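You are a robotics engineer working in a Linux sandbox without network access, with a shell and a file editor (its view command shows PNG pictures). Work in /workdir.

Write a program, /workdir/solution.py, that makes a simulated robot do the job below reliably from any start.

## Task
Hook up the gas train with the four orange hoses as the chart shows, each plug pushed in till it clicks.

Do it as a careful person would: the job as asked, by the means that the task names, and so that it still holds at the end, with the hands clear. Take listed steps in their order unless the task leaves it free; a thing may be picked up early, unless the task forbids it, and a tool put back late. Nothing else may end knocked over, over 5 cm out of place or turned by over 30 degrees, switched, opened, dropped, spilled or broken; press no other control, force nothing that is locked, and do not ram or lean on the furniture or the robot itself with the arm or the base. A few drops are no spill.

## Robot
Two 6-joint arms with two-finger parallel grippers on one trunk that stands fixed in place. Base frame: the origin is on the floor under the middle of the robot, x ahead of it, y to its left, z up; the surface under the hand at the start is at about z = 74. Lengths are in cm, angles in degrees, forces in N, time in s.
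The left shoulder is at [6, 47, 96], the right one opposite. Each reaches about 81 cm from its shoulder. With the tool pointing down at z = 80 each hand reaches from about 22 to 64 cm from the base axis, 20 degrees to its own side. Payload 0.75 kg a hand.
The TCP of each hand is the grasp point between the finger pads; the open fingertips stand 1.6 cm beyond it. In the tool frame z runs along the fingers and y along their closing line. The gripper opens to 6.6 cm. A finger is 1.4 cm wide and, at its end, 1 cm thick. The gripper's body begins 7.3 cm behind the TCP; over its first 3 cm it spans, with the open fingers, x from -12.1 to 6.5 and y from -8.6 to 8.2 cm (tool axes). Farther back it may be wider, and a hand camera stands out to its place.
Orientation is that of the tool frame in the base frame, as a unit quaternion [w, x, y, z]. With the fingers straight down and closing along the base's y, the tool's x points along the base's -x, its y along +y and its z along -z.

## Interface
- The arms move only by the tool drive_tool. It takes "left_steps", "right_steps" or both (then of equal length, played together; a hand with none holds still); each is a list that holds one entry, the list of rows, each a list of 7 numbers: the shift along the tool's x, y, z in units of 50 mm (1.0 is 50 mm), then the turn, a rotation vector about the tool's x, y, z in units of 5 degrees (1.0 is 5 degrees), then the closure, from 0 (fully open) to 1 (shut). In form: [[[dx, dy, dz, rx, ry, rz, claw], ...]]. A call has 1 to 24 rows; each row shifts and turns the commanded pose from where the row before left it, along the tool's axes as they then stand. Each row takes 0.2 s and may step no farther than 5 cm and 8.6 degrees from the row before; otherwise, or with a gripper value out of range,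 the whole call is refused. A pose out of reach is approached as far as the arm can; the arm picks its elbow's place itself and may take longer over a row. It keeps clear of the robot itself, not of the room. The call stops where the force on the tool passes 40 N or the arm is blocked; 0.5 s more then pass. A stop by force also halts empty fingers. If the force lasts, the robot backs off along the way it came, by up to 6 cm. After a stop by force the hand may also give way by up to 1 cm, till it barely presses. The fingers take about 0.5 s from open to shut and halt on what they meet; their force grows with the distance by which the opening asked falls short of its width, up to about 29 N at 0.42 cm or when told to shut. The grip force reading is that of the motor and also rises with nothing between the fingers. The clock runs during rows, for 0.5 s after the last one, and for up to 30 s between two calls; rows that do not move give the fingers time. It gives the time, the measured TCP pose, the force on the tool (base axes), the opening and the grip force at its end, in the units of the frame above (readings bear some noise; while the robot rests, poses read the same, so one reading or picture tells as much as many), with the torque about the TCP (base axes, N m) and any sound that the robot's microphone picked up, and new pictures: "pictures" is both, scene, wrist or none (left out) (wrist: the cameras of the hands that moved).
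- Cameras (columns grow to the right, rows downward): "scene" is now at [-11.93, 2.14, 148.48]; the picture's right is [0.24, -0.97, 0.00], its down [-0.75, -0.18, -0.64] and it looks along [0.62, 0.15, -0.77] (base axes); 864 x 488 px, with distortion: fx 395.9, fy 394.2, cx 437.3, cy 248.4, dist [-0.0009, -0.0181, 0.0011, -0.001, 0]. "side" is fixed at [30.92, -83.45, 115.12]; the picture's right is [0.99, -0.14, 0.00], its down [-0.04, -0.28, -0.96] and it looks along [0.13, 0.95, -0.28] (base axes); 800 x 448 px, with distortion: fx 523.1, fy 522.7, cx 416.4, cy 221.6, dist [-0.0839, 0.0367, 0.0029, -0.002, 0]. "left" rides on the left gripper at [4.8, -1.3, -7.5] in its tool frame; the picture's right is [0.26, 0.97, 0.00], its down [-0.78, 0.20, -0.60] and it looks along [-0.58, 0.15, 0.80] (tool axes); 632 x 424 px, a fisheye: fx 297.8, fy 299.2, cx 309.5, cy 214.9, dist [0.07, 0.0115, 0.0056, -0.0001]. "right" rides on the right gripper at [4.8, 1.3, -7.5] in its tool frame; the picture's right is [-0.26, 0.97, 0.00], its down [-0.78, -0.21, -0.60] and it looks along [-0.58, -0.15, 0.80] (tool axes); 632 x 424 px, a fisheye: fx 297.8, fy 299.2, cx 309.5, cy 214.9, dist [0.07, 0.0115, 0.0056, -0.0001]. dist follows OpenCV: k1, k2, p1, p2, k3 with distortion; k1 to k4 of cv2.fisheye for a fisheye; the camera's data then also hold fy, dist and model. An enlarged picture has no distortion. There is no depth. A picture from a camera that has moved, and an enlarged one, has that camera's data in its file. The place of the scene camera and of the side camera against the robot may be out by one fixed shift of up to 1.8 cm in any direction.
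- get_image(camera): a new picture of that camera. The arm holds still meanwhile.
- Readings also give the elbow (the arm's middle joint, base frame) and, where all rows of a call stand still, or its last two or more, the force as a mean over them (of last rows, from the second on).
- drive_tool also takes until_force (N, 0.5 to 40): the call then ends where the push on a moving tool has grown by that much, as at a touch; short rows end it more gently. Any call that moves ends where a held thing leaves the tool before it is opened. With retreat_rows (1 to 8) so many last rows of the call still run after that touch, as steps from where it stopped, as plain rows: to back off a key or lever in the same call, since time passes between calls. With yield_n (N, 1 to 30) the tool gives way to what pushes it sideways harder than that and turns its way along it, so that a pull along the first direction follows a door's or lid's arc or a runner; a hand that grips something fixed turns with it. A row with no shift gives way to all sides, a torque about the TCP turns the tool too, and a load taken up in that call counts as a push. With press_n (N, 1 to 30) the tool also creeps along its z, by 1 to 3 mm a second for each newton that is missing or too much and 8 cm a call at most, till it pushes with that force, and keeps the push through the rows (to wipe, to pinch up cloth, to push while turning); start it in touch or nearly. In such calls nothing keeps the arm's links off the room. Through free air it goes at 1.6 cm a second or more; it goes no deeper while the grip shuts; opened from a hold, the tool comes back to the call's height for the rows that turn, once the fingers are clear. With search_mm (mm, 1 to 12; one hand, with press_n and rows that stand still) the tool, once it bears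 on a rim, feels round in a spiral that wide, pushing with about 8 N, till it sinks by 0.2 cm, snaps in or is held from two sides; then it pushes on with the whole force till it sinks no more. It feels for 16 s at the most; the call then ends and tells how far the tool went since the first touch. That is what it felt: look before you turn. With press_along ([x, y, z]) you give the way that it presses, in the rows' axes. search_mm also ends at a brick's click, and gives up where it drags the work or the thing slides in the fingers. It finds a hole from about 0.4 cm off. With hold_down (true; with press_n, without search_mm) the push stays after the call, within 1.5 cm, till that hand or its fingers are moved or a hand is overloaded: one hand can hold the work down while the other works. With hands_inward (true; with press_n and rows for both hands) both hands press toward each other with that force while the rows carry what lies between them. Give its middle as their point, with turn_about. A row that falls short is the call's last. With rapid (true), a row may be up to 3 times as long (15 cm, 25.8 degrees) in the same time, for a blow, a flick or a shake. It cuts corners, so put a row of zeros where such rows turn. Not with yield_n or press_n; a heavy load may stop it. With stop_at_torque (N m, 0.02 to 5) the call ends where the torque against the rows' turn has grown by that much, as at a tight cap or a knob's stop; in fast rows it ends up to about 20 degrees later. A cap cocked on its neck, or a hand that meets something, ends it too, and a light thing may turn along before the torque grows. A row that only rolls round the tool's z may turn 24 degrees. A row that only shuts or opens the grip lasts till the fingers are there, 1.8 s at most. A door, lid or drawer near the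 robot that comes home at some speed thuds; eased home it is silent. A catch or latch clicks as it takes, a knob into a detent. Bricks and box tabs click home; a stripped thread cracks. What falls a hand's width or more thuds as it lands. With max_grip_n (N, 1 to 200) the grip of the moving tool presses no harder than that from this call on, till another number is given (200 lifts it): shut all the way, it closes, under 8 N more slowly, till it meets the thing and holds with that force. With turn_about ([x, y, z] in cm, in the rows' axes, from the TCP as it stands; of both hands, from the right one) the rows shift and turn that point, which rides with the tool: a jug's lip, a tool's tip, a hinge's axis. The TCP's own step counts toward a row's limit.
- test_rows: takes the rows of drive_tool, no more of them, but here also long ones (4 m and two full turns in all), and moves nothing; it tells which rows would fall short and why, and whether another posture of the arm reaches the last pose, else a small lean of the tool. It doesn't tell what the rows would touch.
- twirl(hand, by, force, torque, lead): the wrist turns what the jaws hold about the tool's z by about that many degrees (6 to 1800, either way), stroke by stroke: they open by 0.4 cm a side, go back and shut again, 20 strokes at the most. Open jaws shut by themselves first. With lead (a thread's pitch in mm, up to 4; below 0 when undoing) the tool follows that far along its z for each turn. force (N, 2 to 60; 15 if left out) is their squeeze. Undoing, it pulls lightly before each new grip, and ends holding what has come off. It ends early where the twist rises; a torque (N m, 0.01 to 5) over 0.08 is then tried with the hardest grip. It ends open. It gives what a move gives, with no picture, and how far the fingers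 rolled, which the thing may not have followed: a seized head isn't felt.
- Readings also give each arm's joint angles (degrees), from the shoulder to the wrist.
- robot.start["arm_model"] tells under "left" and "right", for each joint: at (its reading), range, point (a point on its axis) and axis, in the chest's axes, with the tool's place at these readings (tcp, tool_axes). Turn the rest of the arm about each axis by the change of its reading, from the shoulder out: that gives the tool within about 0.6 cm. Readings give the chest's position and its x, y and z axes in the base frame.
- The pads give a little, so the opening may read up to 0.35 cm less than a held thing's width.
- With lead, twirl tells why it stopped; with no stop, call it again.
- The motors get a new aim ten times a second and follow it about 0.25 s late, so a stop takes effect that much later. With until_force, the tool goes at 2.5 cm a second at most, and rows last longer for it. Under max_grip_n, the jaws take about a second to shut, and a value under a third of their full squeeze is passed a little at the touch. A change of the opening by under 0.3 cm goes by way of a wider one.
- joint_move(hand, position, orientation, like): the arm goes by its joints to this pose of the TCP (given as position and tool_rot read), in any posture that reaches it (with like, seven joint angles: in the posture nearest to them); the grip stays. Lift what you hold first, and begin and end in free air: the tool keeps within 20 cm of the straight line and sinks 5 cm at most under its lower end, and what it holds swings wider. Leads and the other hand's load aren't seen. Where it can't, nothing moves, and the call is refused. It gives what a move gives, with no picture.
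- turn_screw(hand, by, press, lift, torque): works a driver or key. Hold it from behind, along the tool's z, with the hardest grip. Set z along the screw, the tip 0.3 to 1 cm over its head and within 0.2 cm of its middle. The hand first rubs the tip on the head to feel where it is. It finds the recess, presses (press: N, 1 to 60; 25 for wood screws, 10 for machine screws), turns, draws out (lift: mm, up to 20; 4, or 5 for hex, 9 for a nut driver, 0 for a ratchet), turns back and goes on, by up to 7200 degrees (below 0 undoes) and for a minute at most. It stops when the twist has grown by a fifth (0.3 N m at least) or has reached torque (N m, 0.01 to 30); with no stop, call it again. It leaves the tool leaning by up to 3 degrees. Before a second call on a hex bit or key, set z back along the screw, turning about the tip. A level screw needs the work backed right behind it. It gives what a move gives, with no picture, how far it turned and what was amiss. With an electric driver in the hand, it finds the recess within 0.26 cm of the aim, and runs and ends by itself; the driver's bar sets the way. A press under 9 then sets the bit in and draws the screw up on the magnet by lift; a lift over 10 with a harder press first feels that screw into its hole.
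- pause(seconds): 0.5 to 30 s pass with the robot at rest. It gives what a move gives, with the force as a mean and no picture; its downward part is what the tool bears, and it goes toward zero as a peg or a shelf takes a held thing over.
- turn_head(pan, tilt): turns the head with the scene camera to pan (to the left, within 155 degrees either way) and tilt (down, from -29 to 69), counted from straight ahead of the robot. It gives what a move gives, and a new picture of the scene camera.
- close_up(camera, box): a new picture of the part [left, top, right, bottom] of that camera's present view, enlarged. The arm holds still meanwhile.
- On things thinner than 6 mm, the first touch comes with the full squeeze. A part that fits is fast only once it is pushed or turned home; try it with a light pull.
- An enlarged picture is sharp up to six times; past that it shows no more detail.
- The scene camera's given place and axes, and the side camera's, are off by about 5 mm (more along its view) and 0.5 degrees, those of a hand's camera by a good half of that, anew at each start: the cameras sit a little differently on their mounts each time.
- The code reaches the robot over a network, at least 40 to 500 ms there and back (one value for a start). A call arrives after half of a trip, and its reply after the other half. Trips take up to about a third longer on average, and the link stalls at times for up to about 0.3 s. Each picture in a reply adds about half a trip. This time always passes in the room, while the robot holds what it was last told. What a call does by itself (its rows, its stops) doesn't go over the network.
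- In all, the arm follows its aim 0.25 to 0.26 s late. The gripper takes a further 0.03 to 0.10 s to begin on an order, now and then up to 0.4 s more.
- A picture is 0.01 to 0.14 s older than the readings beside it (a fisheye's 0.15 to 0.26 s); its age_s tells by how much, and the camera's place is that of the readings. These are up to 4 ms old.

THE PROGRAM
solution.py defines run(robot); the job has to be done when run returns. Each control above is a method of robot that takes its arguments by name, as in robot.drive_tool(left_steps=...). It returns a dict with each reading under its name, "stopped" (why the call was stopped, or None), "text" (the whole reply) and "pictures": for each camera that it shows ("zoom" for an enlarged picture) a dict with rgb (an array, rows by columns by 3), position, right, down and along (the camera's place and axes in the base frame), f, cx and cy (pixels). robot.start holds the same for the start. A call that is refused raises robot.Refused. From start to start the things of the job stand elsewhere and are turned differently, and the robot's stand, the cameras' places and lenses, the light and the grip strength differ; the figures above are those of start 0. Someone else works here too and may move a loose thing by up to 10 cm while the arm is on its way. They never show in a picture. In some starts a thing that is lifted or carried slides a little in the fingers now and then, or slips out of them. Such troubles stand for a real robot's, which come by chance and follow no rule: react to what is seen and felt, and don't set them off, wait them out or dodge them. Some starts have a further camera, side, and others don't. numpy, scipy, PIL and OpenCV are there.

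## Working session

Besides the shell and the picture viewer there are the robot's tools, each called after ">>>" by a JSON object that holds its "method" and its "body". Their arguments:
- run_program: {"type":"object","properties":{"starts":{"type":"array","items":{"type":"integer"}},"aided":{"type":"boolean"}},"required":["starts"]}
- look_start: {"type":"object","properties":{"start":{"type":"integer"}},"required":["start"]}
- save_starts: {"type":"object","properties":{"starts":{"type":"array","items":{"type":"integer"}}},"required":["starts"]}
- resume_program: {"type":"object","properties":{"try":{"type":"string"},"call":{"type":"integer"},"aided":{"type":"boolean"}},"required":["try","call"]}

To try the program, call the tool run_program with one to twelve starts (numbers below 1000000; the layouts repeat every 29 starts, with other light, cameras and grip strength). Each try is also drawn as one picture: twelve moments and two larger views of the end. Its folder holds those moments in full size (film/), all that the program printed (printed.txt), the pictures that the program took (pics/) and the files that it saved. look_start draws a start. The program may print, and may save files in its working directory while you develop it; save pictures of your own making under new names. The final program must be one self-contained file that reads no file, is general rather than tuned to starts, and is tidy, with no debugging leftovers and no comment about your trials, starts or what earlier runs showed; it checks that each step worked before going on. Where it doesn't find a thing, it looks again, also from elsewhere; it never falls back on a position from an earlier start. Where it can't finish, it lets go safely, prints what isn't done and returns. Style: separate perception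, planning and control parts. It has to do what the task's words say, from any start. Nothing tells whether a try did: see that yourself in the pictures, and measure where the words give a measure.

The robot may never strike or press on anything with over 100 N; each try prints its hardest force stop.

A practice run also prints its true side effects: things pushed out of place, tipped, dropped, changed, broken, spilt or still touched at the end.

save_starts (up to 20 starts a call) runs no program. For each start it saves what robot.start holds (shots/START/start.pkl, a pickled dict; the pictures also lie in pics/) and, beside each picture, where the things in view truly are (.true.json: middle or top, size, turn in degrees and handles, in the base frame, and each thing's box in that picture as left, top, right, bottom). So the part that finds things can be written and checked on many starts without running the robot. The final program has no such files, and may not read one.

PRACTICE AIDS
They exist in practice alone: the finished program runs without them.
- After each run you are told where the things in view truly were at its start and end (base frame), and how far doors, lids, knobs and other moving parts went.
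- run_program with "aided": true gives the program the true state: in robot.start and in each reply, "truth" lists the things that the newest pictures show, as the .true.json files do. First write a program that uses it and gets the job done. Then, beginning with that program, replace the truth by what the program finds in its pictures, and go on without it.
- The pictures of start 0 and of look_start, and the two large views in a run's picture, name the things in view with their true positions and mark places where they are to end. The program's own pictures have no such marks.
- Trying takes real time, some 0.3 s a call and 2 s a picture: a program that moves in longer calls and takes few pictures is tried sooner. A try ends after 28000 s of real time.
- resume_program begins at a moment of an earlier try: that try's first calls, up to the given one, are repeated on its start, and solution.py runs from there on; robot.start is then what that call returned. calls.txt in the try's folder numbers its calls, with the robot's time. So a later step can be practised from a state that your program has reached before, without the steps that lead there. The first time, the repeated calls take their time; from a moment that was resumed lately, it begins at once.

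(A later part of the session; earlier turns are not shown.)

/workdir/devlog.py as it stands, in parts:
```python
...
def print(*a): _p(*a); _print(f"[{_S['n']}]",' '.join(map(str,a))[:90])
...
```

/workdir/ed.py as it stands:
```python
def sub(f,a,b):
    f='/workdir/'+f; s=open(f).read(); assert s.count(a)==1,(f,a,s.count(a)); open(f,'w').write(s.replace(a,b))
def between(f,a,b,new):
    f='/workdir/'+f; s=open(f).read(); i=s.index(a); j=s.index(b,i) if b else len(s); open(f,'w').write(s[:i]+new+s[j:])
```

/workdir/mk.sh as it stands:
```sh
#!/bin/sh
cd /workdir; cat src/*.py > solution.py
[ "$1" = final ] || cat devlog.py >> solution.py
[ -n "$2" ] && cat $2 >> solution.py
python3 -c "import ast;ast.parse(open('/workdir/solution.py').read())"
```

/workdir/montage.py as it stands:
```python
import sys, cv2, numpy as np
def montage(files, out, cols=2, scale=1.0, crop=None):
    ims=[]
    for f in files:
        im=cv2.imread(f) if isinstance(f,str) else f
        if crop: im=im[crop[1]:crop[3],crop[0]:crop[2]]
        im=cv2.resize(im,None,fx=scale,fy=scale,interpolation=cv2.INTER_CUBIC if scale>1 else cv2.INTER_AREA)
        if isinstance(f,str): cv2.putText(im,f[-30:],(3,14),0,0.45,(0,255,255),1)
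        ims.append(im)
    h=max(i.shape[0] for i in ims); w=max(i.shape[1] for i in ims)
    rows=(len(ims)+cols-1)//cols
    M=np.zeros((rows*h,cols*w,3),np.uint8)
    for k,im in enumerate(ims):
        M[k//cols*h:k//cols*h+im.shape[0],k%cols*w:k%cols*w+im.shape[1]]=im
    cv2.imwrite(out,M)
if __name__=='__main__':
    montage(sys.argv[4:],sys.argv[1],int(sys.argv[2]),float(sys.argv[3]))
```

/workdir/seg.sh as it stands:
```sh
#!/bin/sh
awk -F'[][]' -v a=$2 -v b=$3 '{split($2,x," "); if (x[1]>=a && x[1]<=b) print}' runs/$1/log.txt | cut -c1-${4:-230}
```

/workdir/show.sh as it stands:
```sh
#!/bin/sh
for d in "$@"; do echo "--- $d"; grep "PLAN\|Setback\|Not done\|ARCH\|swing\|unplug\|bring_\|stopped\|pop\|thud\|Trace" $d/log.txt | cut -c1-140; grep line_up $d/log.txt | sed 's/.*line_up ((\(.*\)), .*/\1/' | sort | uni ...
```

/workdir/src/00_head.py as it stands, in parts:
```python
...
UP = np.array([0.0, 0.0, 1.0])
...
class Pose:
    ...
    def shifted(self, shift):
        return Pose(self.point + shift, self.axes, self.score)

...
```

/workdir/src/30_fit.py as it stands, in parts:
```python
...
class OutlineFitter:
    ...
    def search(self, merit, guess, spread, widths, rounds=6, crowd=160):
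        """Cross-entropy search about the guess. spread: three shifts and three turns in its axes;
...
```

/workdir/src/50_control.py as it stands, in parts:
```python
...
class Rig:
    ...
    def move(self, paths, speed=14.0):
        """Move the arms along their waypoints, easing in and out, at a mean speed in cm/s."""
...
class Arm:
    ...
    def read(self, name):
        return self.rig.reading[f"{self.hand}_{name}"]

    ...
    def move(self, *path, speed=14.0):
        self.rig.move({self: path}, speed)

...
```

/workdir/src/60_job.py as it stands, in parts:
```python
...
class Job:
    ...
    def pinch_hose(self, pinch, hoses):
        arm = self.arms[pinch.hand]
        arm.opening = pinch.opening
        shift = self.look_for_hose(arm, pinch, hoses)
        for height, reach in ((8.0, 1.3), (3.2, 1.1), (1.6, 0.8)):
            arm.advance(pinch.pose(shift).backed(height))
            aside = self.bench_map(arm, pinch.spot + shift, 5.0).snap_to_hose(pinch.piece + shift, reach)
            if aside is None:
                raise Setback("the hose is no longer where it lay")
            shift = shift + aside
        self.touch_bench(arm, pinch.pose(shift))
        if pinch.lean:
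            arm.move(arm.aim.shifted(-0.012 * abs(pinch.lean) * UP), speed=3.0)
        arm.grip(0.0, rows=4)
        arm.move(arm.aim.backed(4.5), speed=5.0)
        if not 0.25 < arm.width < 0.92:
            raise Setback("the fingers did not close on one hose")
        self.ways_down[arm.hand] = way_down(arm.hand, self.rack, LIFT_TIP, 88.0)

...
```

>>> {"method": "run_program", "body": {"starts": [21,22,23,24], "aided": true}}

```text
start 21: the program ran to its end; ended at 859 s after 399 calls; force stops 1, the hardest at 40 N; side effects: none; picture: runs/034_start21/film.png
truly, at the start (base frame, cm): orange hose middle [38.9, 3.9, 74.4]; hose plug middle [38.8, 19.4, 74.7], turned 179.0 degrees; hose plug middle [39.8, -11.5, 74.7], turned -175.0 degrees; orange hose middle [34.8, 4.1, 74.4]; hose plug middle [34.4, 19.5, 74.7], turned 177.0 degrees; hose plug middle [37.0, -11.2, 74.7], turned -169.0 degrees; orange hose middle [32.1, -7.1, 74.4]; hose plug middle [31.4, 8.4, 74.7], turned -177.0 degrees; hose plug middle [32.9, -22.5, 74.7], turned -175.0 degrees; orange hose middle [26.4, -9.5, 74.4]; hose plug middle [27.2, 6.0, 74.7], turned 177.0 degrees; hose plug middle [25.6, -24.9, 74.7], turned 177.0 degrees
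truly, at the end (base frame, cm): orange hose middle [47.3, -8.4, 99.1]; hose plug middle [47.5, -4.0, 90.8], turned -171.0 degrees; hose plug middle [47.5, -12.1, 90.8], turned -128.0 degrees; orange hose middle [47.5, 6.5, 98.8]; hose plug middle [47.5, 12.0, 90.8], turned 117.0 degrees; hose plug middle [47.5, 0.0, 90.8], turned -44.0 degrees; orange hose middle [46.5, 14.7, 98.7]; hose plug middle [47.4, 21.0, 90.8], turned -1.0 degrees; hose plug middle [47.5, 8.0, 90.9], turned 102.0 degrees; orange hose middle [47.1, -20.3, 99.0]; hose plug middle [47.5, -16.0, 90.8], turned 73.0 degrees; hose plug middle [47.5, -25.0, 90.8], turned -9.0 degrees; ampoule case middle [33.5, 42.0, 74.9], turned -10.0 degrees; brown mailer right inner wall middle [34.8, 51.3, 74.1], turned to 0.0 degrees (shut 90.0, open 0.0); brown mailer right wall top middle [34.8, 54.5, 74.1], turned to 0.0 degrees (shut 90.0, open 0.0); brown mailer right front ear middle [26.6, 58.6, 74.1], turned to -0.0 degrees (shut 90.0, open 0.0)
truly, parts that move: brown mailer right inner wall turns from 90 (shut) to 0 (open) degrees: 0 at the start, 0 to 0 on the way, 0 at the end; brown mailer right wall top turns from 90 (shut) to 0 (open) degrees: 0 at the start, 0 to 0 on the way, 0 at the end; brown mailer right front ear turns from 90 (shut) to 0 (open) degrees: -0 at the start, -0 to -0 on the way, -0 at the end
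[17] Setback: stopped in row 1 (right hand): the force on the tool passed its limit at 40 N (th

start 22: the program ran to its end; ended at 1038 s after 470 calls; force stops 0; side effects: none; picture: runs/034_start22/film.png
truly, at the start (base frame, cm): orange hose middle [44.0, 13.0, 74.4]; hose plug middle [45.3, 28.4, 74.7], turned 175.0 degrees; hose plug middle [42.7, -2.5, 74.7], turned 175.0 degrees; orange hose middle [36.9, 12.1, 74.4]; hose plug middle [37.6, 27.6, 74.7], turned 177.0 degrees; hose plug middle [36.3, -3.4, 74.7], turned 178.0 degrees; orange hose middle [34.2, 4.2, 74.4]; hose plug middle [33.0, 19.6, 74.7], turned -175.0 degrees; hose plug middle [34.6, -11.4, 74.7], turned 180.0 degrees; orange hose middle [32.7, -7.2, 74.4]; hose plug middle [32.0, 8.3, 74.7], turned -177.0 degrees; hose plug middle [33.5, -22.6, 74.7], turned -177.0 degrees; ampoule case middle [38.5, 47.0, 74.9], turned -10.0 degrees
truly, at the end (base frame, cm): orange hose middle [51.7, 19.4, 98.7]; hose plug middle [52.5, 26.0, 90.9], turned 12.0 degrees; hose plug middle [52.5, 13.0, 90.8], turned -44.0 degrees; orange hose middle [52.0, -15.3, 99.0]; hose plug middle [52.4, -11.0, 90.8], turned 62.0 degrees; hose plug middle [52.5, -20.1, 90.8], turned -2.0 degrees; orange hose middle [52.4, 10.9, 98.9]; hose plug middle [52.5, 17.0, 90.9], turned 12.0 degrees; hose plug middle [52.4, 5.0, 90.9], turned -70.0 degrees; orange hose middle [52.2, -3.1, 99.0]; hose plug middle [52.6, 1.0, 90.8], turned -100.0 degrees; hose plug middle [52.4, -7.0, 90.8], turned -26.0 degrees; ampoule case middle [38.5, 47.0, 74.9], turned -10.0 degrees; brown mailer right inner wall middle [39.8, 56.3, 74.1], turned to 0.0 degrees (shut 90.0, open 0.0); brown mailer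 right wall top middle [39.8, 59.5, 74.1], turned to 0.0 degrees (shut 90.0, open 0.0); brown mailer right front ear middle [31.6, 63.6, 74.1], turned to -0.0 degrees (shut 90.0, open 0.0)
truly, parts that move: brown mailer right inner wall turns from 90 (shut) to 0 (open) degrees: 0 at the start, 0 to 0 on the way, 0 at the end; brown mailer right wall top turns from 90 (shut) to 0 (open) degrees: 0 at the start, 0 to 0 on the way, 0 at the end; brown mailer right front ear turns from 90 (shut) to 0 (open) degrees: -0 at the start, -0 to -0 on the way, -0 at the end; brown mailer right outer wall turns from 90 (shut) to 0 (open) degrees: -0 at the start, -0 to -0 on the way, -0 at the end

start 23: the program ran to its end; ended at 878 s after 439 calls; force stops 0; side effects: none; picture: runs/034_start23/film.png
truly, at the start (base frame, cm): orange hose middle [37.1, 18.2, 75.0]; hose plug middle [27.7, 30.5, 74.8], turned -141.0 degrees; hose plug middle [46.0, 5.5, 74.8], turned -147.0 degrees; orange hose middle [39.7, 20.9, 74.5]; hose plug middle [42.1, 36.2, 74.8], turned 171.0 degrees; hose plug middle [37.7, 5.6, 74.9], turned 173.0 degrees; orange hose middle [38.4, 9.1, 74.4]; hose plug middle [32.6, 23.4, 74.7], turned -158.0 degrees; hose plug middle [44.0, -5.4, 74.7], turned -160.0 degrees; orange hose middle [30.9, 18.0, 74.4]; hose plug middle [30.0, 33.5, 74.8], turned -177.0 degrees; hose plug middle [31.9, 2.5, 74.7], turned -176.0 degrees
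truly, at the end (base frame, cm): orange hose middle [52.1, 29.3, 98.7]; hose plug middle [52.5, 36.0, 90.9], turned 2.0 degrees; hose plug middle [52.5, 23.0, 90.8], turned -42.0 degrees; orange hose middle [52.3, -5.2, 99.0]; hose plug middle [52.5, -0.9, 90.8], turned 68.0 degrees; hose plug middle [52.5, -10.0, 90.8], turned -23.0 degrees; orange hose middle [52.9, 21.4, 98.8]; hose plug middle [52.6, 27.1, 90.9], turned -91.0 degrees; hose plug middle [52.4, 15.0, 90.8], turned 6.0 degrees; orange hose middle [51.9, 7.1, 99.0]; hose plug middle [52.5, 2.9, 90.8], turned 139.0 degrees; hose plug middle [52.4, 11.0, 90.8], turned -97.0 degrees; ampoule case middle [38.5, 57.0, 74.9], turned -10.0 degrees; pressure plate middle [50.0, -46.0, 75.1], turned -90.0 degrees; brown mailer right inner wall middle [39.8, 66.3, 74.1], turned to 0.0 degrees (shut 90.0, open 0.0); new cartridge middle [60.0, -40.0, 77.0], turned -90.0 degrees
truly, parts that move: brown mailer right inner wall turns from 90 (shut) to 0 (open) degrees: 0 at the start, 0 to 0 on the way, 0 at the end; brown mailer right wall top turns from 90 (shut) to 0 (open) degrees: 0 at the start, 0 to 0 on the way, 0 at the end; brown mailer right front ear turns from 90 (shut) to 0 (open) degrees: -0 at the start, -0 to -0 on the way, -0 at the end

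start 24: the program ran to its end; ended at 790 s after 386 calls; force stops 0; side effects: none; picture: runs/034_start24/film.png
truly, at the start (base frame, cm): orange hose middle [41.7, 1.2, 74.4]; hose plug middle [39.5, 16.6, 74.7], turned -172.0 degrees; hose plug middle [44.0, -14.1, 74.7], turned -172.0 degrees; orange hose middle [40.4, -8.6, 74.4]; hose plug middle [39.3, 6.9, 74.7], turned -176.0 degrees; hose plug middle [41.5, -24.0, 74.7], turned -176.0 degrees; orange hose middle [36.5, -9.4, 74.4]; hose plug middle [34.9, 6.0, 74.7], turned -174.0 degrees; hose plug middle [38.4, -24.8, 74.7], turned -171.0 degrees; orange hose middle [34.3, -21.2, 74.4]; hose plug middle [28.3, -6.9, 74.7], turned -157.0 degrees; hose plug middle [40.5, -35.4, 74.7], turned -156.0 degrees; ampoule case middle [38.5, 37.0, 74.9], turned -10.0 degrees
truly, at the end (base frame, cm): orange hose middle [52.6, -11.8, 99.0]; hose plug middle [52.4, -9.0, 90.8], turned -54.0 degrees; hose plug middle [52.6, -17.0, 90.8], turned 117.0 degrees; orange hose middle [51.9, -25.2, 99.0]; hose plug middle [52.4, -21.0, 90.9], turned 63.0 degrees; hose plug middle [52.5, -30.1, 90.9], turned 3.0 degrees; orange hose middle [52.7, 10.3, 98.6]; hose plug middle [52.4, 16.0, 90.8], turned -54.0 degrees; hose plug middle [52.5, 3.0, 90.8], turned 127.0 degrees; orange hose middle [51.9, 0.6, 98.7]; hose plug middle [52.5, 7.0, 90.9], turned -124.0 degrees; hose plug middle [52.4, -5.0, 90.9], turned 17.0 degrees; ampoule case middle [38.5, 37.0, 74.9], turned -10.0 degrees; brown mailer right front ear middle [31.6, 53.6, 74.1], turned to -0.0 degrees (shut 90.0, open 0.0); brown mailer right inner wall middle [39.8, 46.3, 74.1], turned to 0.0 degrees (shut 90.0, open 0.0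); brown mailer right wall top middle [39.8, 49.5, 74.1], turned to 0.0 degrees (shut 90.0, open 0.0)
truly, parts that move: brown mailer right front ear turns from 90 (shut) to 0 (open) degrees: -0 at the start, -0 to -0 on the way, -0 at the end; brown mailer right inner wall turns from 90 (shut) to 0 (open) degrees: 0 at the start, 0 to 0 on the way, 0 at the end; brown mailer right wall top turns from 90 (shut) to 0 (open) degrees: 0 at the start, 0 to 0 on the way, 0 at the end; brown mailer right outer wall turns from 90 (shut) to 0 (open) degrees: -0 at the start, -0 to -0 on the way, -0 at the end; brown mailer right back ear turns from 90 (shut) to 0 (open) degrees: 0 at the start, 0 to 0 on the way, 0 at the end
```

```bash
cd /workdir; ./seg.sh 034_start21 10 19 150; ./show.sh runs/034_start2[1-4] | grep -v PLAN | cut -c1-60 | tr '\n' ' ' | sed 's/  */ /g; s/---/\n---/g'; echo; python3 - <<'E'
import re,glob
for f in sorted(glob.glob('/workdir/runs/03[2-9]*/log.txt')):
    L=open(f).read().split('\n'); out=[]
    for i,l in enumerate(L):
        if 'PLAN' in l: lean=re.search(r'lean (\S+)',l).group(1)
        if '== touch_bench' in l:
            F=[]
            for x in L[i+1:]:
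                m=re.search(r'F\[\s*(\S+)\s+(\S+)\s+(\S+)\] w(\S+)',x)
                if not m: break
                F.append(m.group(3))
                if float(m.group(4))<1.5: out.append(f"{x[16]}{lean}:{','.join(F[-4:])}{'!' if 'stopped' in x else ''}w{m.group(4)}"); break
    print(f[-19:-8],' '.join(out))
E
```

```text
[ 10    27s] snap_to_hose [ 0.08  0.02 -0.  ]
[ 11    28s]     r [ 31.86 -15.7   77.25] F[1 2 3] w2.79 q[ 50  30 107   0  43 -56] 
[ 12    28s] snap_to_hose [ 0.04  0.01 -0.  ]
[ 12    28s] == touch_bench []
[ 13    30s]     r [ 31.88 -15.73  76.39] F[1 1 2] w2.79 q[ 50  31 107   0  42 -56] 
[ 14    31s]     r [ 31.99 -15.92  75.81] F[ 0 -1  0] w2.79 q[ 50  32 107   0  41 -56] 
[ 15    32s]     r [ 32.   -15.95  75.71] F[-2 -2 10] w2.83 q[ 50  32 108   0  41 -56] 
[ 16    34s]     r [ 32.   -15.95  75.71] F[-2  0  6] w2.83 q[ 50  32 108   0  41 -56] 
[ 17    35s]     r [ 31.96 -16.03  75.72] F[-1 -1  0] w2.03 q[ 50  32 108   0  41 -57] ['stopped in row 1 (right hand): the force on the tool passed i
[ 17    35s] Setback: stopped in row 1 (right hand): the force on the tool passed its limit at 40 N (the readings are from after the stop); the comman
[ 17    35s] == recover [1]
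[ 18    36s]     r [ 31.99 -15.99  75.72] F[1 1 0] w2.65 q[ 50  32 108   0  41 -56] 
[ 19    38s]     r [ 31.56 -16.5   81.74] F[-2  0 -3] w2.65 q[ 50  23 107   0  51 -56] 

--- runs/034_start21 [ 17 35s] r [ 31.96 -16.03 75.72] F[-1 -1 0] w2.03 [ 17 35s] Setback: stopped in row 1 (right hand): the for [ 75 156s] ARCH 123 [166 351s] ARCH 165 [260 561s] ARCH 123 [357 771s] ARCH 123 8 0.22, 0.0; 2 0.44, 0.0; 
--- runs/034_start22 [ 73 151s] ARCH -156 [182 386s] ARCH 120 [293 631s] ARCH -105 [293 631s] == swing_forward [1, 'left', 30, -5] [315 688s] ARCH -117 [417 913s] ARCH -96 [417 913s] == swing_forward [0, 'left', 40, -5] [436 962s] ARCH -123 8 0.22, 0.0; 3 0.44, 0.0; 
--- runs/034_start23 [ 58 120s] ARCH 120 [152 301s] ARCH 120 [263 519s] ARCH -108 [263 519s] == swing_forward [1, 'left', 25, -5] [281 561s] ARCH -126 [369 734s] ARCH -99 [369 734s] == swing_forward [0, 'left', 40, 0] [392 788s] ARCH -111 8 0.22, 0.0; 2 0.44, 0.0; 
--- runs/034_start24 [ 61 118s] ARCH 132 [147 288s] ARCH -141 [237 469s] ARCH 120 [332 675s] ARCH 96 [332 675s] == swing_forward [7, 'right', -40, 5] [352 721s] ARCH 126 8 0.22, 0.0; 1 0.44, 0.0; 
032_start13  0:2,8,5,3w0.54  0:2,8,5,5w0.52  0:4,15,6,4w0.51  -8:12,7,7,6w0.54  8:12,9,9,6w0.59
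032_start14  0:3,7,4,2w0.55  0:2,12,5,2!w0.5  0:5,16,8,4w0.52  8:12,8,9,4w0.54  13:10,6,5,2w0.54
032_start15  0:2,7,5,5w0.55  0:7,15,11,15w0.54  -8:9,6,6,3w0.57  -20:11,2,7,3w0.0  -26:11,8,10,4w0.54
032_start16  0:2,7,7,2w0.5  8:12,8,9,4w0.53  -13:8,4,5,2w0.54  26:10,8,10,7w0.0  -26:14,7,9,5w0.54
033_start17  0:6,16,12,8w0.52  0:3,8,6,1w0.49  0:2,8,6,5w0.54  -13:8,7,11,4w0.56  -20:7,7,7,4w0.6
033_start18  0:2,20,5,2w0.53  0:2,8,7,2w0.52  0:2,7,4,4w0.49  0:3,10,9,14w0.55  20:14,9,11,3w0.56
033_start19  0:3,20,10,7w0.49  8:14,11,11,9w0.48  13:10,9,9,2w0.55
033_start20  0:2,9,4,9w0.56  0:3,9,8,2w0.51  0:3,9,2,3w0.53  13:11,5,6,2w0.54  -8:12,6,7,5w0.59
034_start21  0:3,15,8,6w0.53  0:6,11,9,10w0.58  13:13,9,8,3w0.56  -13:12,9,7,3w0.59
034_start22  0:5,16,9,6w0.5  0:3,12,5,1w0.53  0:4,13,9,2w0.5  -20:9,7,8,2w0.54
034_start23  0:3,13,5,2w0.56  8:11,6,9,3w0.56  -8:10,6,6,4w0.59  -13:5,6,6,1w0.59
034_start24  0:3,8,6,2w0.53  0:4,15,12,5w0.52  8:9,6,7,5w0.52  0:7,15,10,7w0.49
```

```bash
cd /workdir && python3 - <<'E'
from ed import *
J='src/60_job.py'
sub(J,'''        if pinch.lean:
            arm.move(arm.aim.shifted(-0.012 * abs(pinch.lean) * UP), speed=3.0)
''','''        # Upright fingertips must slide freely as they close; a leaning hand's upper finger must keep low.
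        arm.move(arm.aim.shifted((-0.012 * abs(pinch.lean) if pinch.lean else 0.35) * UP), speed=3.0)
''')
E
./mk.sh dev
```

```text
(no output)
```

>>> {"method": "run_program", "body": {"starts": [25,26,27,28], "aided": true}}

```text
start 25: the program ran to its end; ended at 851 s after 427 calls; force stops 0; side effects: none; picture: runs/035_start25/film.png
truly, at the start (base frame, cm): orange hose middle [39.1, 18.5, 74.4]; hose plug middle [38.7, 33.9, 74.7], turned -178.0 degrees; hose plug middle [39.6, 3.0, 74.7], turned -178.0 degrees; orange hose middle [36.9, 12.1, 74.4]; hose plug middle [36.1, 27.6, 74.7], turned -177.0 degrees; hose plug middle [37.8, -3.4, 74.7], turned -177.0 degrees; orange hose middle [30.0, 15.1, 74.4]; hose plug middle [31.6, 30.5, 74.7], turned 174.0 degrees; hose plug middle [28.4, -0.3, 74.7], turned 174.0 degrees; orange hose middle [26.6, 4.2, 74.4]; hose plug middle [27.7, 19.7, 74.7], turned 176.0 degrees; hose plug middle [25.5, -11.2, 74.7], turned 176.0 degrees
truly, at the end (base frame, cm): orange hose middle [47.8, 25.1, 98.7]; hose plug middle [47.5, 31.0, 90.8], turned -112.0 degrees; hose plug middle [47.5, 18.0, 90.8], turned 66.0 degrees; orange hose middle [47.2, -10.2, 99.0]; hose plug middle [47.5, -6.0, 90.8], turned 72.0 degrees; hose plug middle [47.5, -15.0, 90.8], turned -22.0 degrees; orange hose middle [47.0, 2.9, 98.9]; hose plug middle [47.5, 6.0, 90.8], turned 21.0 degrees; hose plug middle [47.6, -2.0, 90.9], turned 133.0 degrees; orange hose middle [47.4, 15.8, 98.8]; hose plug middle [47.5, 22.0, 90.9], turned -110.0 degrees; hose plug middle [47.5, 10.0, 90.8], turned -45.0 degrees; ampoule case middle [33.5, 52.0, 74.9], turned -10.0 degrees; pressure plate middle [45.0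, -51.0, 75.1], turned -90.0 degrees; brown mailer right inner wall middle [34.7, 61.3, 74.1], turned to 0.0 degrees (shut 90.0, open 0.0); brown mailer right wall top middle [34.7, 64.5, 74.1], turned to 0.0 degrees (shut 90.0, open 0.0)
truly, parts that move: brown mailer right inner wall turns from 90 (shut) to 0 (open) degrees: 0 at the start, 0 to 0 on the way, 0 at the end; brown mailer right wall top turns from 90 (shut) to 0 (open) degrees: 0 at the start, 0 to 0 on the way, 0 at the end; brown mailer right outer wall turns from 90 (shut) to 0 (open) degrees: -0 at the start, -0 to -0 on the way, -0 at the end

start 26: the program ran to its end; ended at 834 s after 411 calls; force stops 0; side effects: none; picture: runs/035_start26/film.png
truly, at the start (base frame, cm): orange hose middle [43.7, 10.3, 74.4]; hose plug middle [44.2, 25.8, 74.7], turned 178.0 degrees; hose plug middle [43.2, -5.2, 74.7], turned 177.0 degrees; orange hose middle [43.2, 4.6, 74.8]; hose plug middle [40.1, 19.8, 74.8], turned -169.0 degrees; hose plug middle [46.2, -10.6, 74.8], turned -169.0 degrees; orange hose middle [38.3, -11.1, 74.4]; hose plug middle [35.4, 4.1, 74.7], turned -170.0 degrees; hose plug middle [41.8, -26.2, 74.7], turned -165.0 degrees; orange hose middle [32.8, -10.2, 74.4]; hose plug middle [29.5, 4.9, 74.7], turned -168.0 degrees; hose plug middle [36.1, -25.4, 74.7], turned -168.0 degrees; ampoule case middle [38.5, 47.0, 74.9], turned -10.0 degrees
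truly, at the end (base frame, cm): orange hose middle [51.9, -15.9, 98.9]; hose plug middle [52.4, -11.1, 90.8], turned 64.0 degrees; hose plug middle [52.5, -20.0, 90.8], turned 108.0 degrees; orange hose middle [51.8, -2.9, 99.1]; hose plug middle [52.4, 1.0, 90.8], turned 135.0 degrees; hose plug middle [52.6, -7.0, 90.9], turned -46.0 degrees; orange hose middle [51.7, 19.3, 98.7]; hose plug middle [52.5, 26.0, 90.8], turned 62.0 degrees; hose plug middle [52.5, 13.0, 90.8], turned -108.0 degrees; orange hose middle [52.1, 10.9, 98.9]; hose plug middle [52.4, 17.0, 90.8], turned 117.0 degrees; hose plug middle [52.5, 5.0, 90.8], turned -36.0 degrees; ampoule case middle [38.5, 47.0, 74.9], turned -10.0 degrees; brown mailer right inner wall middle [39.8, 56.3, 74.1], turned to 0.0 degrees (shut 90.0, open 0.0); brown mailer right wall top middle [39.8, 59.5, 74.1], turned to 0.0 degrees (shut 90.0, open 0.0); brown mailer right front ear middle [31.6, 63.6, 74.1], turned to -0.0 degrees (shut 90.0, open 0.0)
truly, parts that move: brown mailer right inner wall turns from 90 (shut) to 0 (open) degrees: 0 at the start, 0 to 0 on the way, 0 at the end; brown mailer right wall top turns from 90 (shut) to 0 (open) degrees: 0 at the start, 0 to 0 on the way, 0 at the end; brown mailer right front ear turns from 90 (shut) to 0 (open) degrees: -0 at the start, -0 to -0 on the way, -0 at the end

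start 27: the program ran to its end; ended at 1202 s after 521 calls; force stops 0; side effects: none; picture: runs/035_start27/film.png
truly, at the start (base frame, cm): orange hose middle [44.2, 22.0, 74.4]; hose plug middle [41.7, 37.3, 74.7], turned -170.0 degrees; hose plug middle [46.4, 6.7, 74.7], turned -172.0 degrees; orange hose middle [40.3, 10.0, 74.8]; hose plug middle [35.3, 24.7, 74.8], turned -150.0 degrees; hose plug middle [43.6, -5.1, 74.7], turned -169.0 degrees; orange hose middle [36.5, 13.4, 74.4]; hose plug middle [36.5, 28.9, 74.7], turned 180.0 degrees; hose plug middle [36.6, -2.1, 74.7], turned -180.0 degrees; orange hose middle [29.5, -0.3, 74.4]; hose plug middle [30.0, 15.2, 74.7], turned 178.0 degrees; hose plug middle [29.0, -15.7, 74.7], turned 178.0 degrees; ampoule case middle [38.5, 57.0, 74.9], turned -10.0 degrees
truly, at the end (base frame, cm): orange hose middle [52.3, -4.8, 99.0]; hose plug middle [52.4, -1.0, 90.8], turned -26.0 degrees; hose plug middle [52.6, -10.0, 90.8], turned 127.0 degrees; orange hose middle [52.2, 21.2, 98.7]; hose plug middle [52.6, 27.0, 90.8], turned -111.0 degrees; hose plug middle [52.5, 15.0, 90.8], turned -67.0 degrees; orange hose middle [52.4, 30.0, 98.6]; hose plug middle [52.6, 36.0, 90.8], turned -166.0 degrees; hose plug middle [52.5, 23.0, 90.8], turned -52.0 degrees; orange hose middle [51.9, 7.4, 99.1]; hose plug middle [52.4, 11.1, 90.9], turned 62.0 degrees; hose plug middle [52.5, 3.0, 90.9], turned -38.0 degrees; ampoule case middle [38.5, 57.0, 74.9], turned -10.0 degrees; pressure plate middle [50.0, -46.0, 75.1], turned -90.0 degrees; brown mailer right inner wall middle [39.7, 66.4, 74.1], turned to 0.0 degrees (shut 90.0, open 0.0); brown mailer right wall top middle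 [39.7, 69.5, 74.1], turned to 0.0 degrees (shut 90.0, open 0.0)
truly, parts that move: brown mailer right inner wall turns from 90 (shut) to 0 (open) degrees: 0 at the start, 0 to 0 on the way, 0 at the end; brown mailer right wall top turns from 90 (shut) to 0 (open) degrees: 0 at the start, 0 to 0 on the way, 0 at the end; brown mailer right front ear turns from 90 (shut) to 0 (open) degrees: -0 at the start, -0 to -0 on the way, -0 at the end; brown mailer right outer wall turns from 90 (shut) to 0 (open) degrees: -0 at the start, -0 to -0 on the way, -0 at the end

start 28: the program ran to its end; ended at 757 s after 378 calls; force stops 0; side effects: none; picture: runs/035_start28/film.png
truly, at the start (base frame, cm): orange hose middle [42.3, 12.6, 74.4]; hose plug middle [39.9, 27.9, 74.7], turned -171.0 degrees; hose plug middle [44.7, -2.7, 74.7], turned -171.0 degrees; orange hose middle [42.5, -4.5, 74.4]; hose plug middle [40.2, 10.9, 74.7], turned -172.0 degrees; hose plug middle [44.8, -19.8, 74.7], turned -172.0 degrees; orange hose middle [35.3, -3.2, 74.4]; hose plug middle [35.0, 12.3, 74.7], turned -179.0 degrees; hose plug middle [35.6, -18.7, 74.7], turned -179.0 degrees; orange hose middle [30.4, 3.7, 74.4]; hose plug middle [28.9, 19.2, 74.7], turned -174.0 degrees; hose plug middle [32.0, -11.7, 74.7], turned -174.0 degrees; ampoule case middle [38.5, 47.0, 74.9], turned -10.0 degrees; brown mailer right inner wall middle [39.8, 56.3, 74.1], turned to 0.0 degrees (shut 90.0, open 0.0)
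truly, at the end (base frame, cm): orange hose middle [52.3, -14.8, 99.0]; hose plug middle [52.5, -11.0, 90.9], turned -24.0 degrees; hose plug middle [52.5, -20.0, 90.8], turned 121.0 degrees; orange hose middle [51.6, 20.0, 98.7]; hose plug middle [52.5, 26.0, 90.8], turned 63.0 degrees; hose plug middle [52.5, 13.0, 90.8], turned -116.0 degrees; orange hose middle [52.2, 10.7, 98.8]; hose plug middle [52.5, 17.0, 90.8], turned 0.0 degrees; hose plug middle [52.4, 5.0, 90.8], turned -93.0 degrees; orange hose middle [52.4, -3.5, 99.0]; hose plug middle [52.6, 1.0, 90.8], turned -116.0 degrees; hose plug middle [52.5, -7.0, 90.9], turned -16.0 degrees; ampoule case middle [38.5, 47.0, 74.9], turned -10.0 degrees; brown mailer right inner wall middle [39.8, 56.3, 74.1], turned to 0.0 degrees (shut 90.0, open 0.0); brown mailer right wall top middle [39.8, 59.5, 74.1], turned to 0.0 degrees (shut 90.0, open 0.0); brown mailer right front ear middle [31.6, 63.6, 74.1], turned to -0.0 degrees (shut 90.0, open 0.0)
truly, parts that move: brown mailer right inner wall turns from 90 (shut) to 0 (open) degrees: 0 at the start, 0 to 0 on the way, 0 at the end; brown mailer right wall top turns from 90 (shut) to 0 (open) degrees: 0 at the start, 0 to 0 on the way, 0 at the end; brown mailer right front ear turns from 90 (shut) to 0 (open) degrees: -0 at the start, -0 to -0 on the way, -0 at the end; brown mailer right outer wall turns from 90 (shut) to 0 (open) degrees: -0 at the start, -0 to -0 on the way, -0 at the end
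```

```bash
cd /workdir; ./show.sh runs/035_start2[5-8] | grep -v PLAN | cut -c14-70 | tr '\n' ' ' | sed 's/  */ /g; s/start/\nstart/g'; rm -f v/a.png; python3 - <<'E'
import cv2,glob,numpy as np
ims=[]
for s in (27,28):
    f=sorted(glob.glob(f'/workdir/runs/035_start{s}/pics/*_scene.png'))[-1]; im=cv2.imread(f); ims.append(cv2.resize(im[20:260,270:560],None,fx=2.4,fy=2.4,interpolation=cv2.INTER_CUBIC))
cv2.imwrite('/workdir/v/a.png',np.hstack(ims))
E
```

```text
start25 r [48.16 -0.64 95.38] F[ 0 0 -2] w1.46 q[ 60 34 84 ARCH 168 ARCH 114 ARCH -165 ARCH -117 0.0; 3 0.44, 0.0; 
start26 ARCH 132 ARCH -120 ARCH 141 ARCH 168 0.0; 8 0.22, 0.0; 1 0.22, 0.15; 4 0.44, 0. 
start27 ARCH 114 ARCH 138 ARCH -171 ARCH -84 == swing_forward [0, 'left', 45, 5] ARCH -84 == swing_forward [0, 'left', 45, 5] ARCH -84 == swing_forward [0, 'left', 45, 5] ARCH -84 == swing_forward [0, 'left', 45, 5] ARCH -84 == swing_forward [0, 'left', 45, 5] ARCH -84 == swing_forward [0, 'left', 45, 5] ARCH -84 == swing_forward [0, 'left', 45, 5] ARCH 174 0.0; 1 0.44, 0.0; 
start28 ARCH -159 ARCH -108 == swing_forward [1, 'left', 25, -5] ARCH -138 ARCH 144 ARCH -123 0.0; 
```

View /workdir/v/a.png

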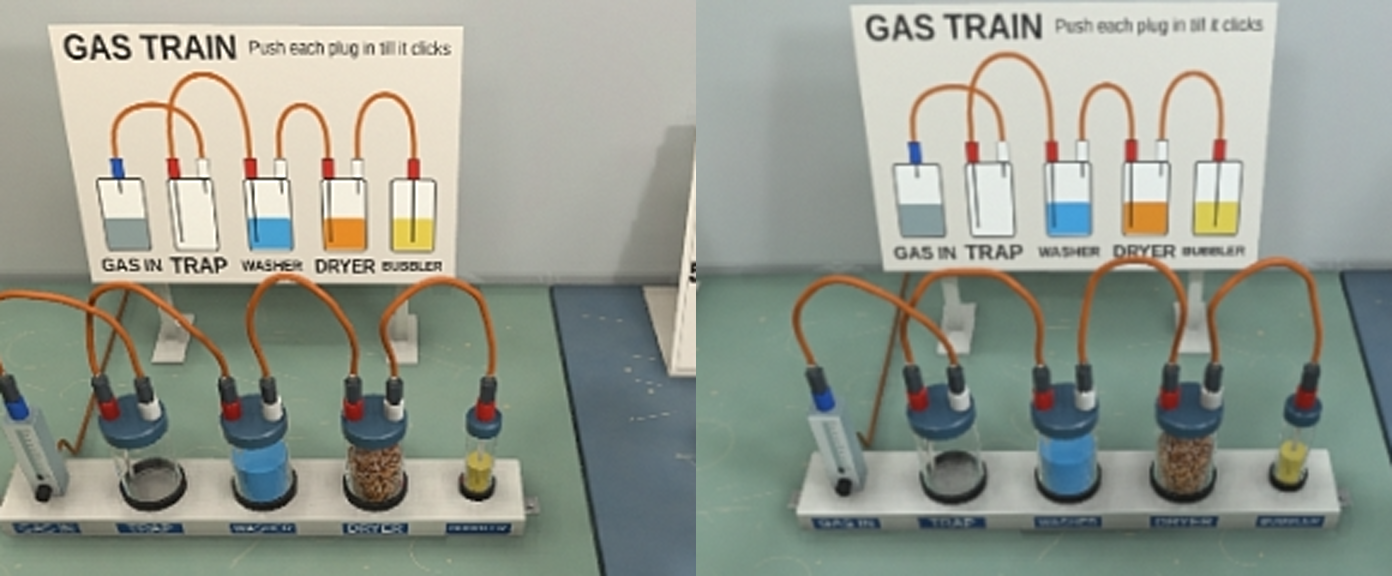

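```bash
cd /workdir && grep "thud\|pop\|stopped" runs/035_start25/log.txt | cut -c1-200; grep -n "ARCH\|PLAN" runs/035_start27/log.txt | cut -c1-100 | tail -12; ./seg.sh 035_start27 300 490 200 | grep "ARCH\|true.*90\.[89]\]" | sed 's/.*\(yaw.*\)tilt.*/\1/; s/.*ARCH/\nARCH/' | uniq | tr '\n' ' '; rm -f v/a.png; python3 - <<'E'
from dev import *
import os
fs=sorted(glob.glob('runs/035_start27/pics/*_scene.png')); ims=[]
for f in fs[-9:-1]:
    n=int(os.path.basename(f)[:3]); im=cv2.imread(f'runs/035_start27/pics/{n+1:03d}_zoom.png'); h,w=im.shape[:2]; ims.append(cv2.resize(im[:int(h*.62),:int(w*.5)],(480,336)))
cv2.imwrite('v/a.png',np.hstack([ims[0],ims[6],ims[7]]))
E
```

```text
[ 63   121s]     r [48.16 -0.64 95.38] F[ 0  0 -2] w1.46 q[ 60  34  84 -86  41 106] ['heard: pop']
197:[146   320s] ARCH 138
258:[186   409s] PLAN (1, 3) left heading 5 arch -120.0 pinch [42.37  1.55 74.37] long 24.5 hd 89 ti
336:[245   543s] ARCH -171
383:[277   614s] PLAN (0, 2) left heading 5 arch -120.0 pinch [35.83  5.23 74.37] long 23.5 hd 102 t
462:[339   752s] ARCH -84
486:[360   806s] ARCH -84
510:[381   859s] ARCH -84
534:[402   913s] ARCH -84
558:[423   966s] ARCH -84
582:[444  1019s] ARCH -84
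606:[465  1072s] ARCH -84
632:[488  1130s] ARCH 174
 ARCH -84 yaw 61.0  yaw 60.0   ARCH -84 yaw 15.0   ARCH -84 yaw -19.0  yaw -18.0   ARCH -84 yaw -53.0   ARCH -84 yaw -90.0  yaw -89.0   ARCH -84 yaw -114.0   ARCH -84 yaw -149.0  yaw -145.0  yaw -144.0   ARCH 174 
```

View /workdir/v/a.png

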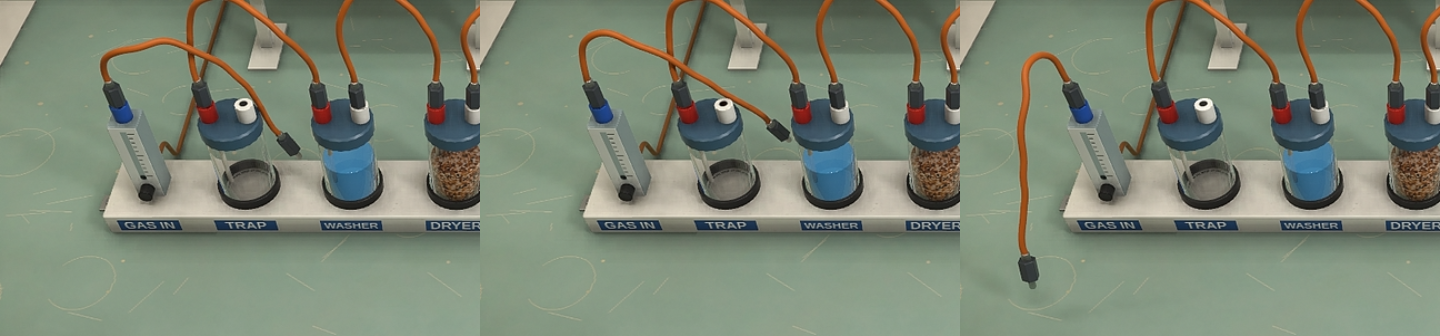

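```bash
cd /workdir && ./seg.sh 035_start25 42 76 160 | grep -v PortFinder
```

```text
[ 42    95s]     r [47.22 -1.11 93.65] F[-3 -4  1] w1.53 q[ 60  34  86 -85  40 106] 
[ 43    95s] PlugFinder locate [47.72 -1.19 93.29] [ 0.08  0.02 -1.  ] s0.65 d[-0.01  0.01  0.01] true [47.4, -2.0, 92.7] yaw 117.0 tilt 4
[ 43    95s] sight nose(ahead,left,up) [0.21 0.01 0.55] tilt [ 2. -0.] held [-0.21  0.21 -0.25] [ 0. -1.]
[ 43    95s] line_up ((0.22, 0.0), np.float64(0.5471350454131926))
[ 43    95s] == push_home [np.float64(0.5471350454131926)]
[ 44    98s]     r [47.26 -1.07 92.77] F[-4 -6  2] w1.52 q[ 60  35  86 -85  40 106] 
[ 45    99s]     r [47.27 -1.09 92.58] F[-3 -4  4] w1.52 q[ 60  36  85 -84  40 106] 
[ 46   100s]     r [47.29 -1.09 92.37] F[-2 -1  6] w1.52 q[ 60  36  85 -84  40 106] 
[ 47   101s]     r [47.29 -1.14 92.32] F[ 0 -2  8] w1.52 q[ 60  36  85 -84  40 106] 
[ 48   102s]     r [47.35 -1.13 92.22] F[-1 -1 11] w1.52 q[ 60  36  85 -84  40 106] 
[ 49   104s]     r [47.32 -1.15 91.98] F[ 2  1 10] w1.52 q[ 60  36  85 -84  40 106] 
[ 50   104s]     r [47.37 -1.12 91.81] F[ 2  0 13] w1.52 q[ 60  36  85 -83  40 106] 
[ 51   106s]     r [47.38 -1.14 91.8 ] F[ 2  2 15] w1.52 q[ 60  36  85 -83  40 106] 
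[ 52   106s]     r [47.39 -1.15 91.8 ] F[ 2  1 18] w1.52 q[ 60  36  85 -83  40 106] 
[ 53   108s]     r [47.4  -1.16 91.8 ] F[ 3  2 21] w1.52 q[ 60  36  85 -83  40 106] 
[ 54   109s]     r [47.41 -1.16 91.8 ] F[ 2  2 23] w1.52 q[ 60  36  85 -83  40 106] 
[ 55   110s]     r [47.42 -1.17 91.8 ] F[ 1  2 26] w1.52 q[ 60  36  85 -83  40 106] 
[ 56   111s]     r [47.43 -1.22 91.81] F[ 2  1 27] w1.52 q[ 60  36  85 -83  40 106] 
[ 57   114s]     r [47.37 -1.09 91.76] F[-6 -6  4] w1.52 q[ 60  36  85 -83  40 106] 
[ 58   115s]     r [47.36 -1.08 91.77] F[-3 -2 -2] w1.52 q[ 60  36  85 -83  40 106] 
[ 59   116s]     r [47.34 -1.06 91.77] F[-5 -6 -7] w1.52 q[ 60  36  85 -83  40 106] 
[ 60   118s]     r [47.31 -1.06 91.82] F[-4 -6 -8] w1.52 q[ 60  36  85 -83  40 106] 
[ 61   119s]     r [47.31 -1.02 91.94] F[-6 -4 -9] w1.52 q[ 60  36  85 -84  41 106] 
[ 62   120s]     r [47.31 -0.96 92.03] F[ -6  -5 -11] w1.52 q[ 60  36  85 -84  41 105] 
[ 63   121s]     r [48.16 -0.64 95.38] F[ 0  0 -2] w1.46 q[ 60  34  84 -86  41 106] ['heard: pop']
[ 64   123s]     r [47.69 -1.07 94.23] F[3 3 0] w1.45 q[ 60  34  85 -84  41 105] 
[ 65   126s]     r [47.19 -1.03 94.23] F[-1 -3  1] w1.45 q[ 60  34  86 -84  41 106] 
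[ 66   126s] PlugFinder locate [47.58 -1.07 93.83] [-0.05 -0.03 -1.  ] s0.58 d[-0.12  0.05 -0.04] true [47.3, -1.9, 93.2] yaw 127.0 tilt 3
[ 66   126s] sight nose(ahead,left,up) [0.11 0.09 1.15] tilt [-0. -1.] held [-0.24  0.19 -0.25] [-2. -0.]
[ 67   129s]     r [47.49 -1.04 93.51] F[-2 -4  1] w1.45 q[ 60  35  85 -84  41 105] 
[ 68   129s] PlugFinder locate [47.93 -1.1  93.13] [-0.03 -0.02 -1.  ] s0.62 d[-0.03  0.02 -0.01] true [47.6, -1.9, 92.5] yaw 126.0 tilt 4
[ 68   129s] sight nose(ahead,left,up) [ 0.28 -0.03  0.43] tilt [-2. -1.] held [-0.24  0.18 -0.25] [-4. -0.]
[ 69   133s]     r [47.69 -1.05 93.49] F[-3 -5  2] w1.45 q[ 60  35  85 -84  41 105] 
[ 70   133s] PlugFinder locate [48.09 -1.12 93.14] [-0.02 -0.03 -1.  ] s0.58 d[-0.07  0.01  0.02] true [47.8, -2.0, 92.5] yaw 127.0 tilt 3
[ 70   133s] sight nose(ahead,left,up) [ 0.44 -0.09  0.42] tilt [-2. -2.] held [-0.26  0.18 -0.25] [-4. -0.]
[ 70   133s] line_up ((0.44, 0.0), np.float64(0.4246113743654846))
[ 70   133s] == push_home [np.float64(0.4246113743654846)]
[ 71   136s]     r [47.7  -1.02 92.93] F[-6 -6  5] w1.45 q[ 60  36  84 -84  41 105] 
[ 72   137s]     r [47.65 -0.95 92.66] F[-2 -1  5] w1.39 q[ 60  36  84 -84  41 105] 
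[ 73   138s]     r [47.64 -0.96 92.45] F[-1 -3  5] w1.39 q[ 60  36  84 -83  41 105] 
[ 74   139s]     r [47.68 -0.99 92.38] F[-2 -4  8] w1.39 q[ 60  36  84 -83  41 104] 
[ 75   140s]     r [47.68 -0.98 92.31] F[-1 -1 11] w1.39 q[ 60  36  84 -83  41 105] 
[ 76   141s]     r [47.71 -1.02 92.24] F[-2 -2 12] w1.39 q[ 60  36  84 -83  40 105] 
```

```bash
cd /workdir && ls && cat mk.sh && wc -l src/*.py && ls runs | tail -20
```

```text
base.py
camlib.py
dev.py
devlog.py
ed.py
mk.sh
montage.py
old
pics
runs
seg.sh
shots
show.sh
solution.py
src
start0
t_bench.py
t_cal.py
t_edge.py
t_fit.py
t_joint.py
t_joint2.py
t_plan.py
t_plug.py
t_port.py
t_swing.py
t_tilt.py
t_x.py
v
x_laydown.py
x_pinch.py
x_unplug.py
#!/bin/sh
cd /workdir; cat src/*.py > solution.py
[ "$1" = final ] || cat devlog.py >> solution.py
[ -n "$2" ] && cat $2 >> solution.py
python3 -c "import ast;ast.parse(open('/workdir/solution.py').read())"
  204 src/00_head.py
   73 src/10_rack.py
  190 src/20_bench.py
  326 src/30_fit.py
  426 src/40_plan.py
  192 src/50_control.py
  382 src/60_job.py
 1793 total
031_start10
031_start11
031_start12
031_start2
032_start13
032_start14
032_start15
032_start16
033_start17
033_start18
033_start19
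033_start20
034_start21
034_start22
034_start23
034_start24
035_start25
035_start26
035_start27
035_start28
```

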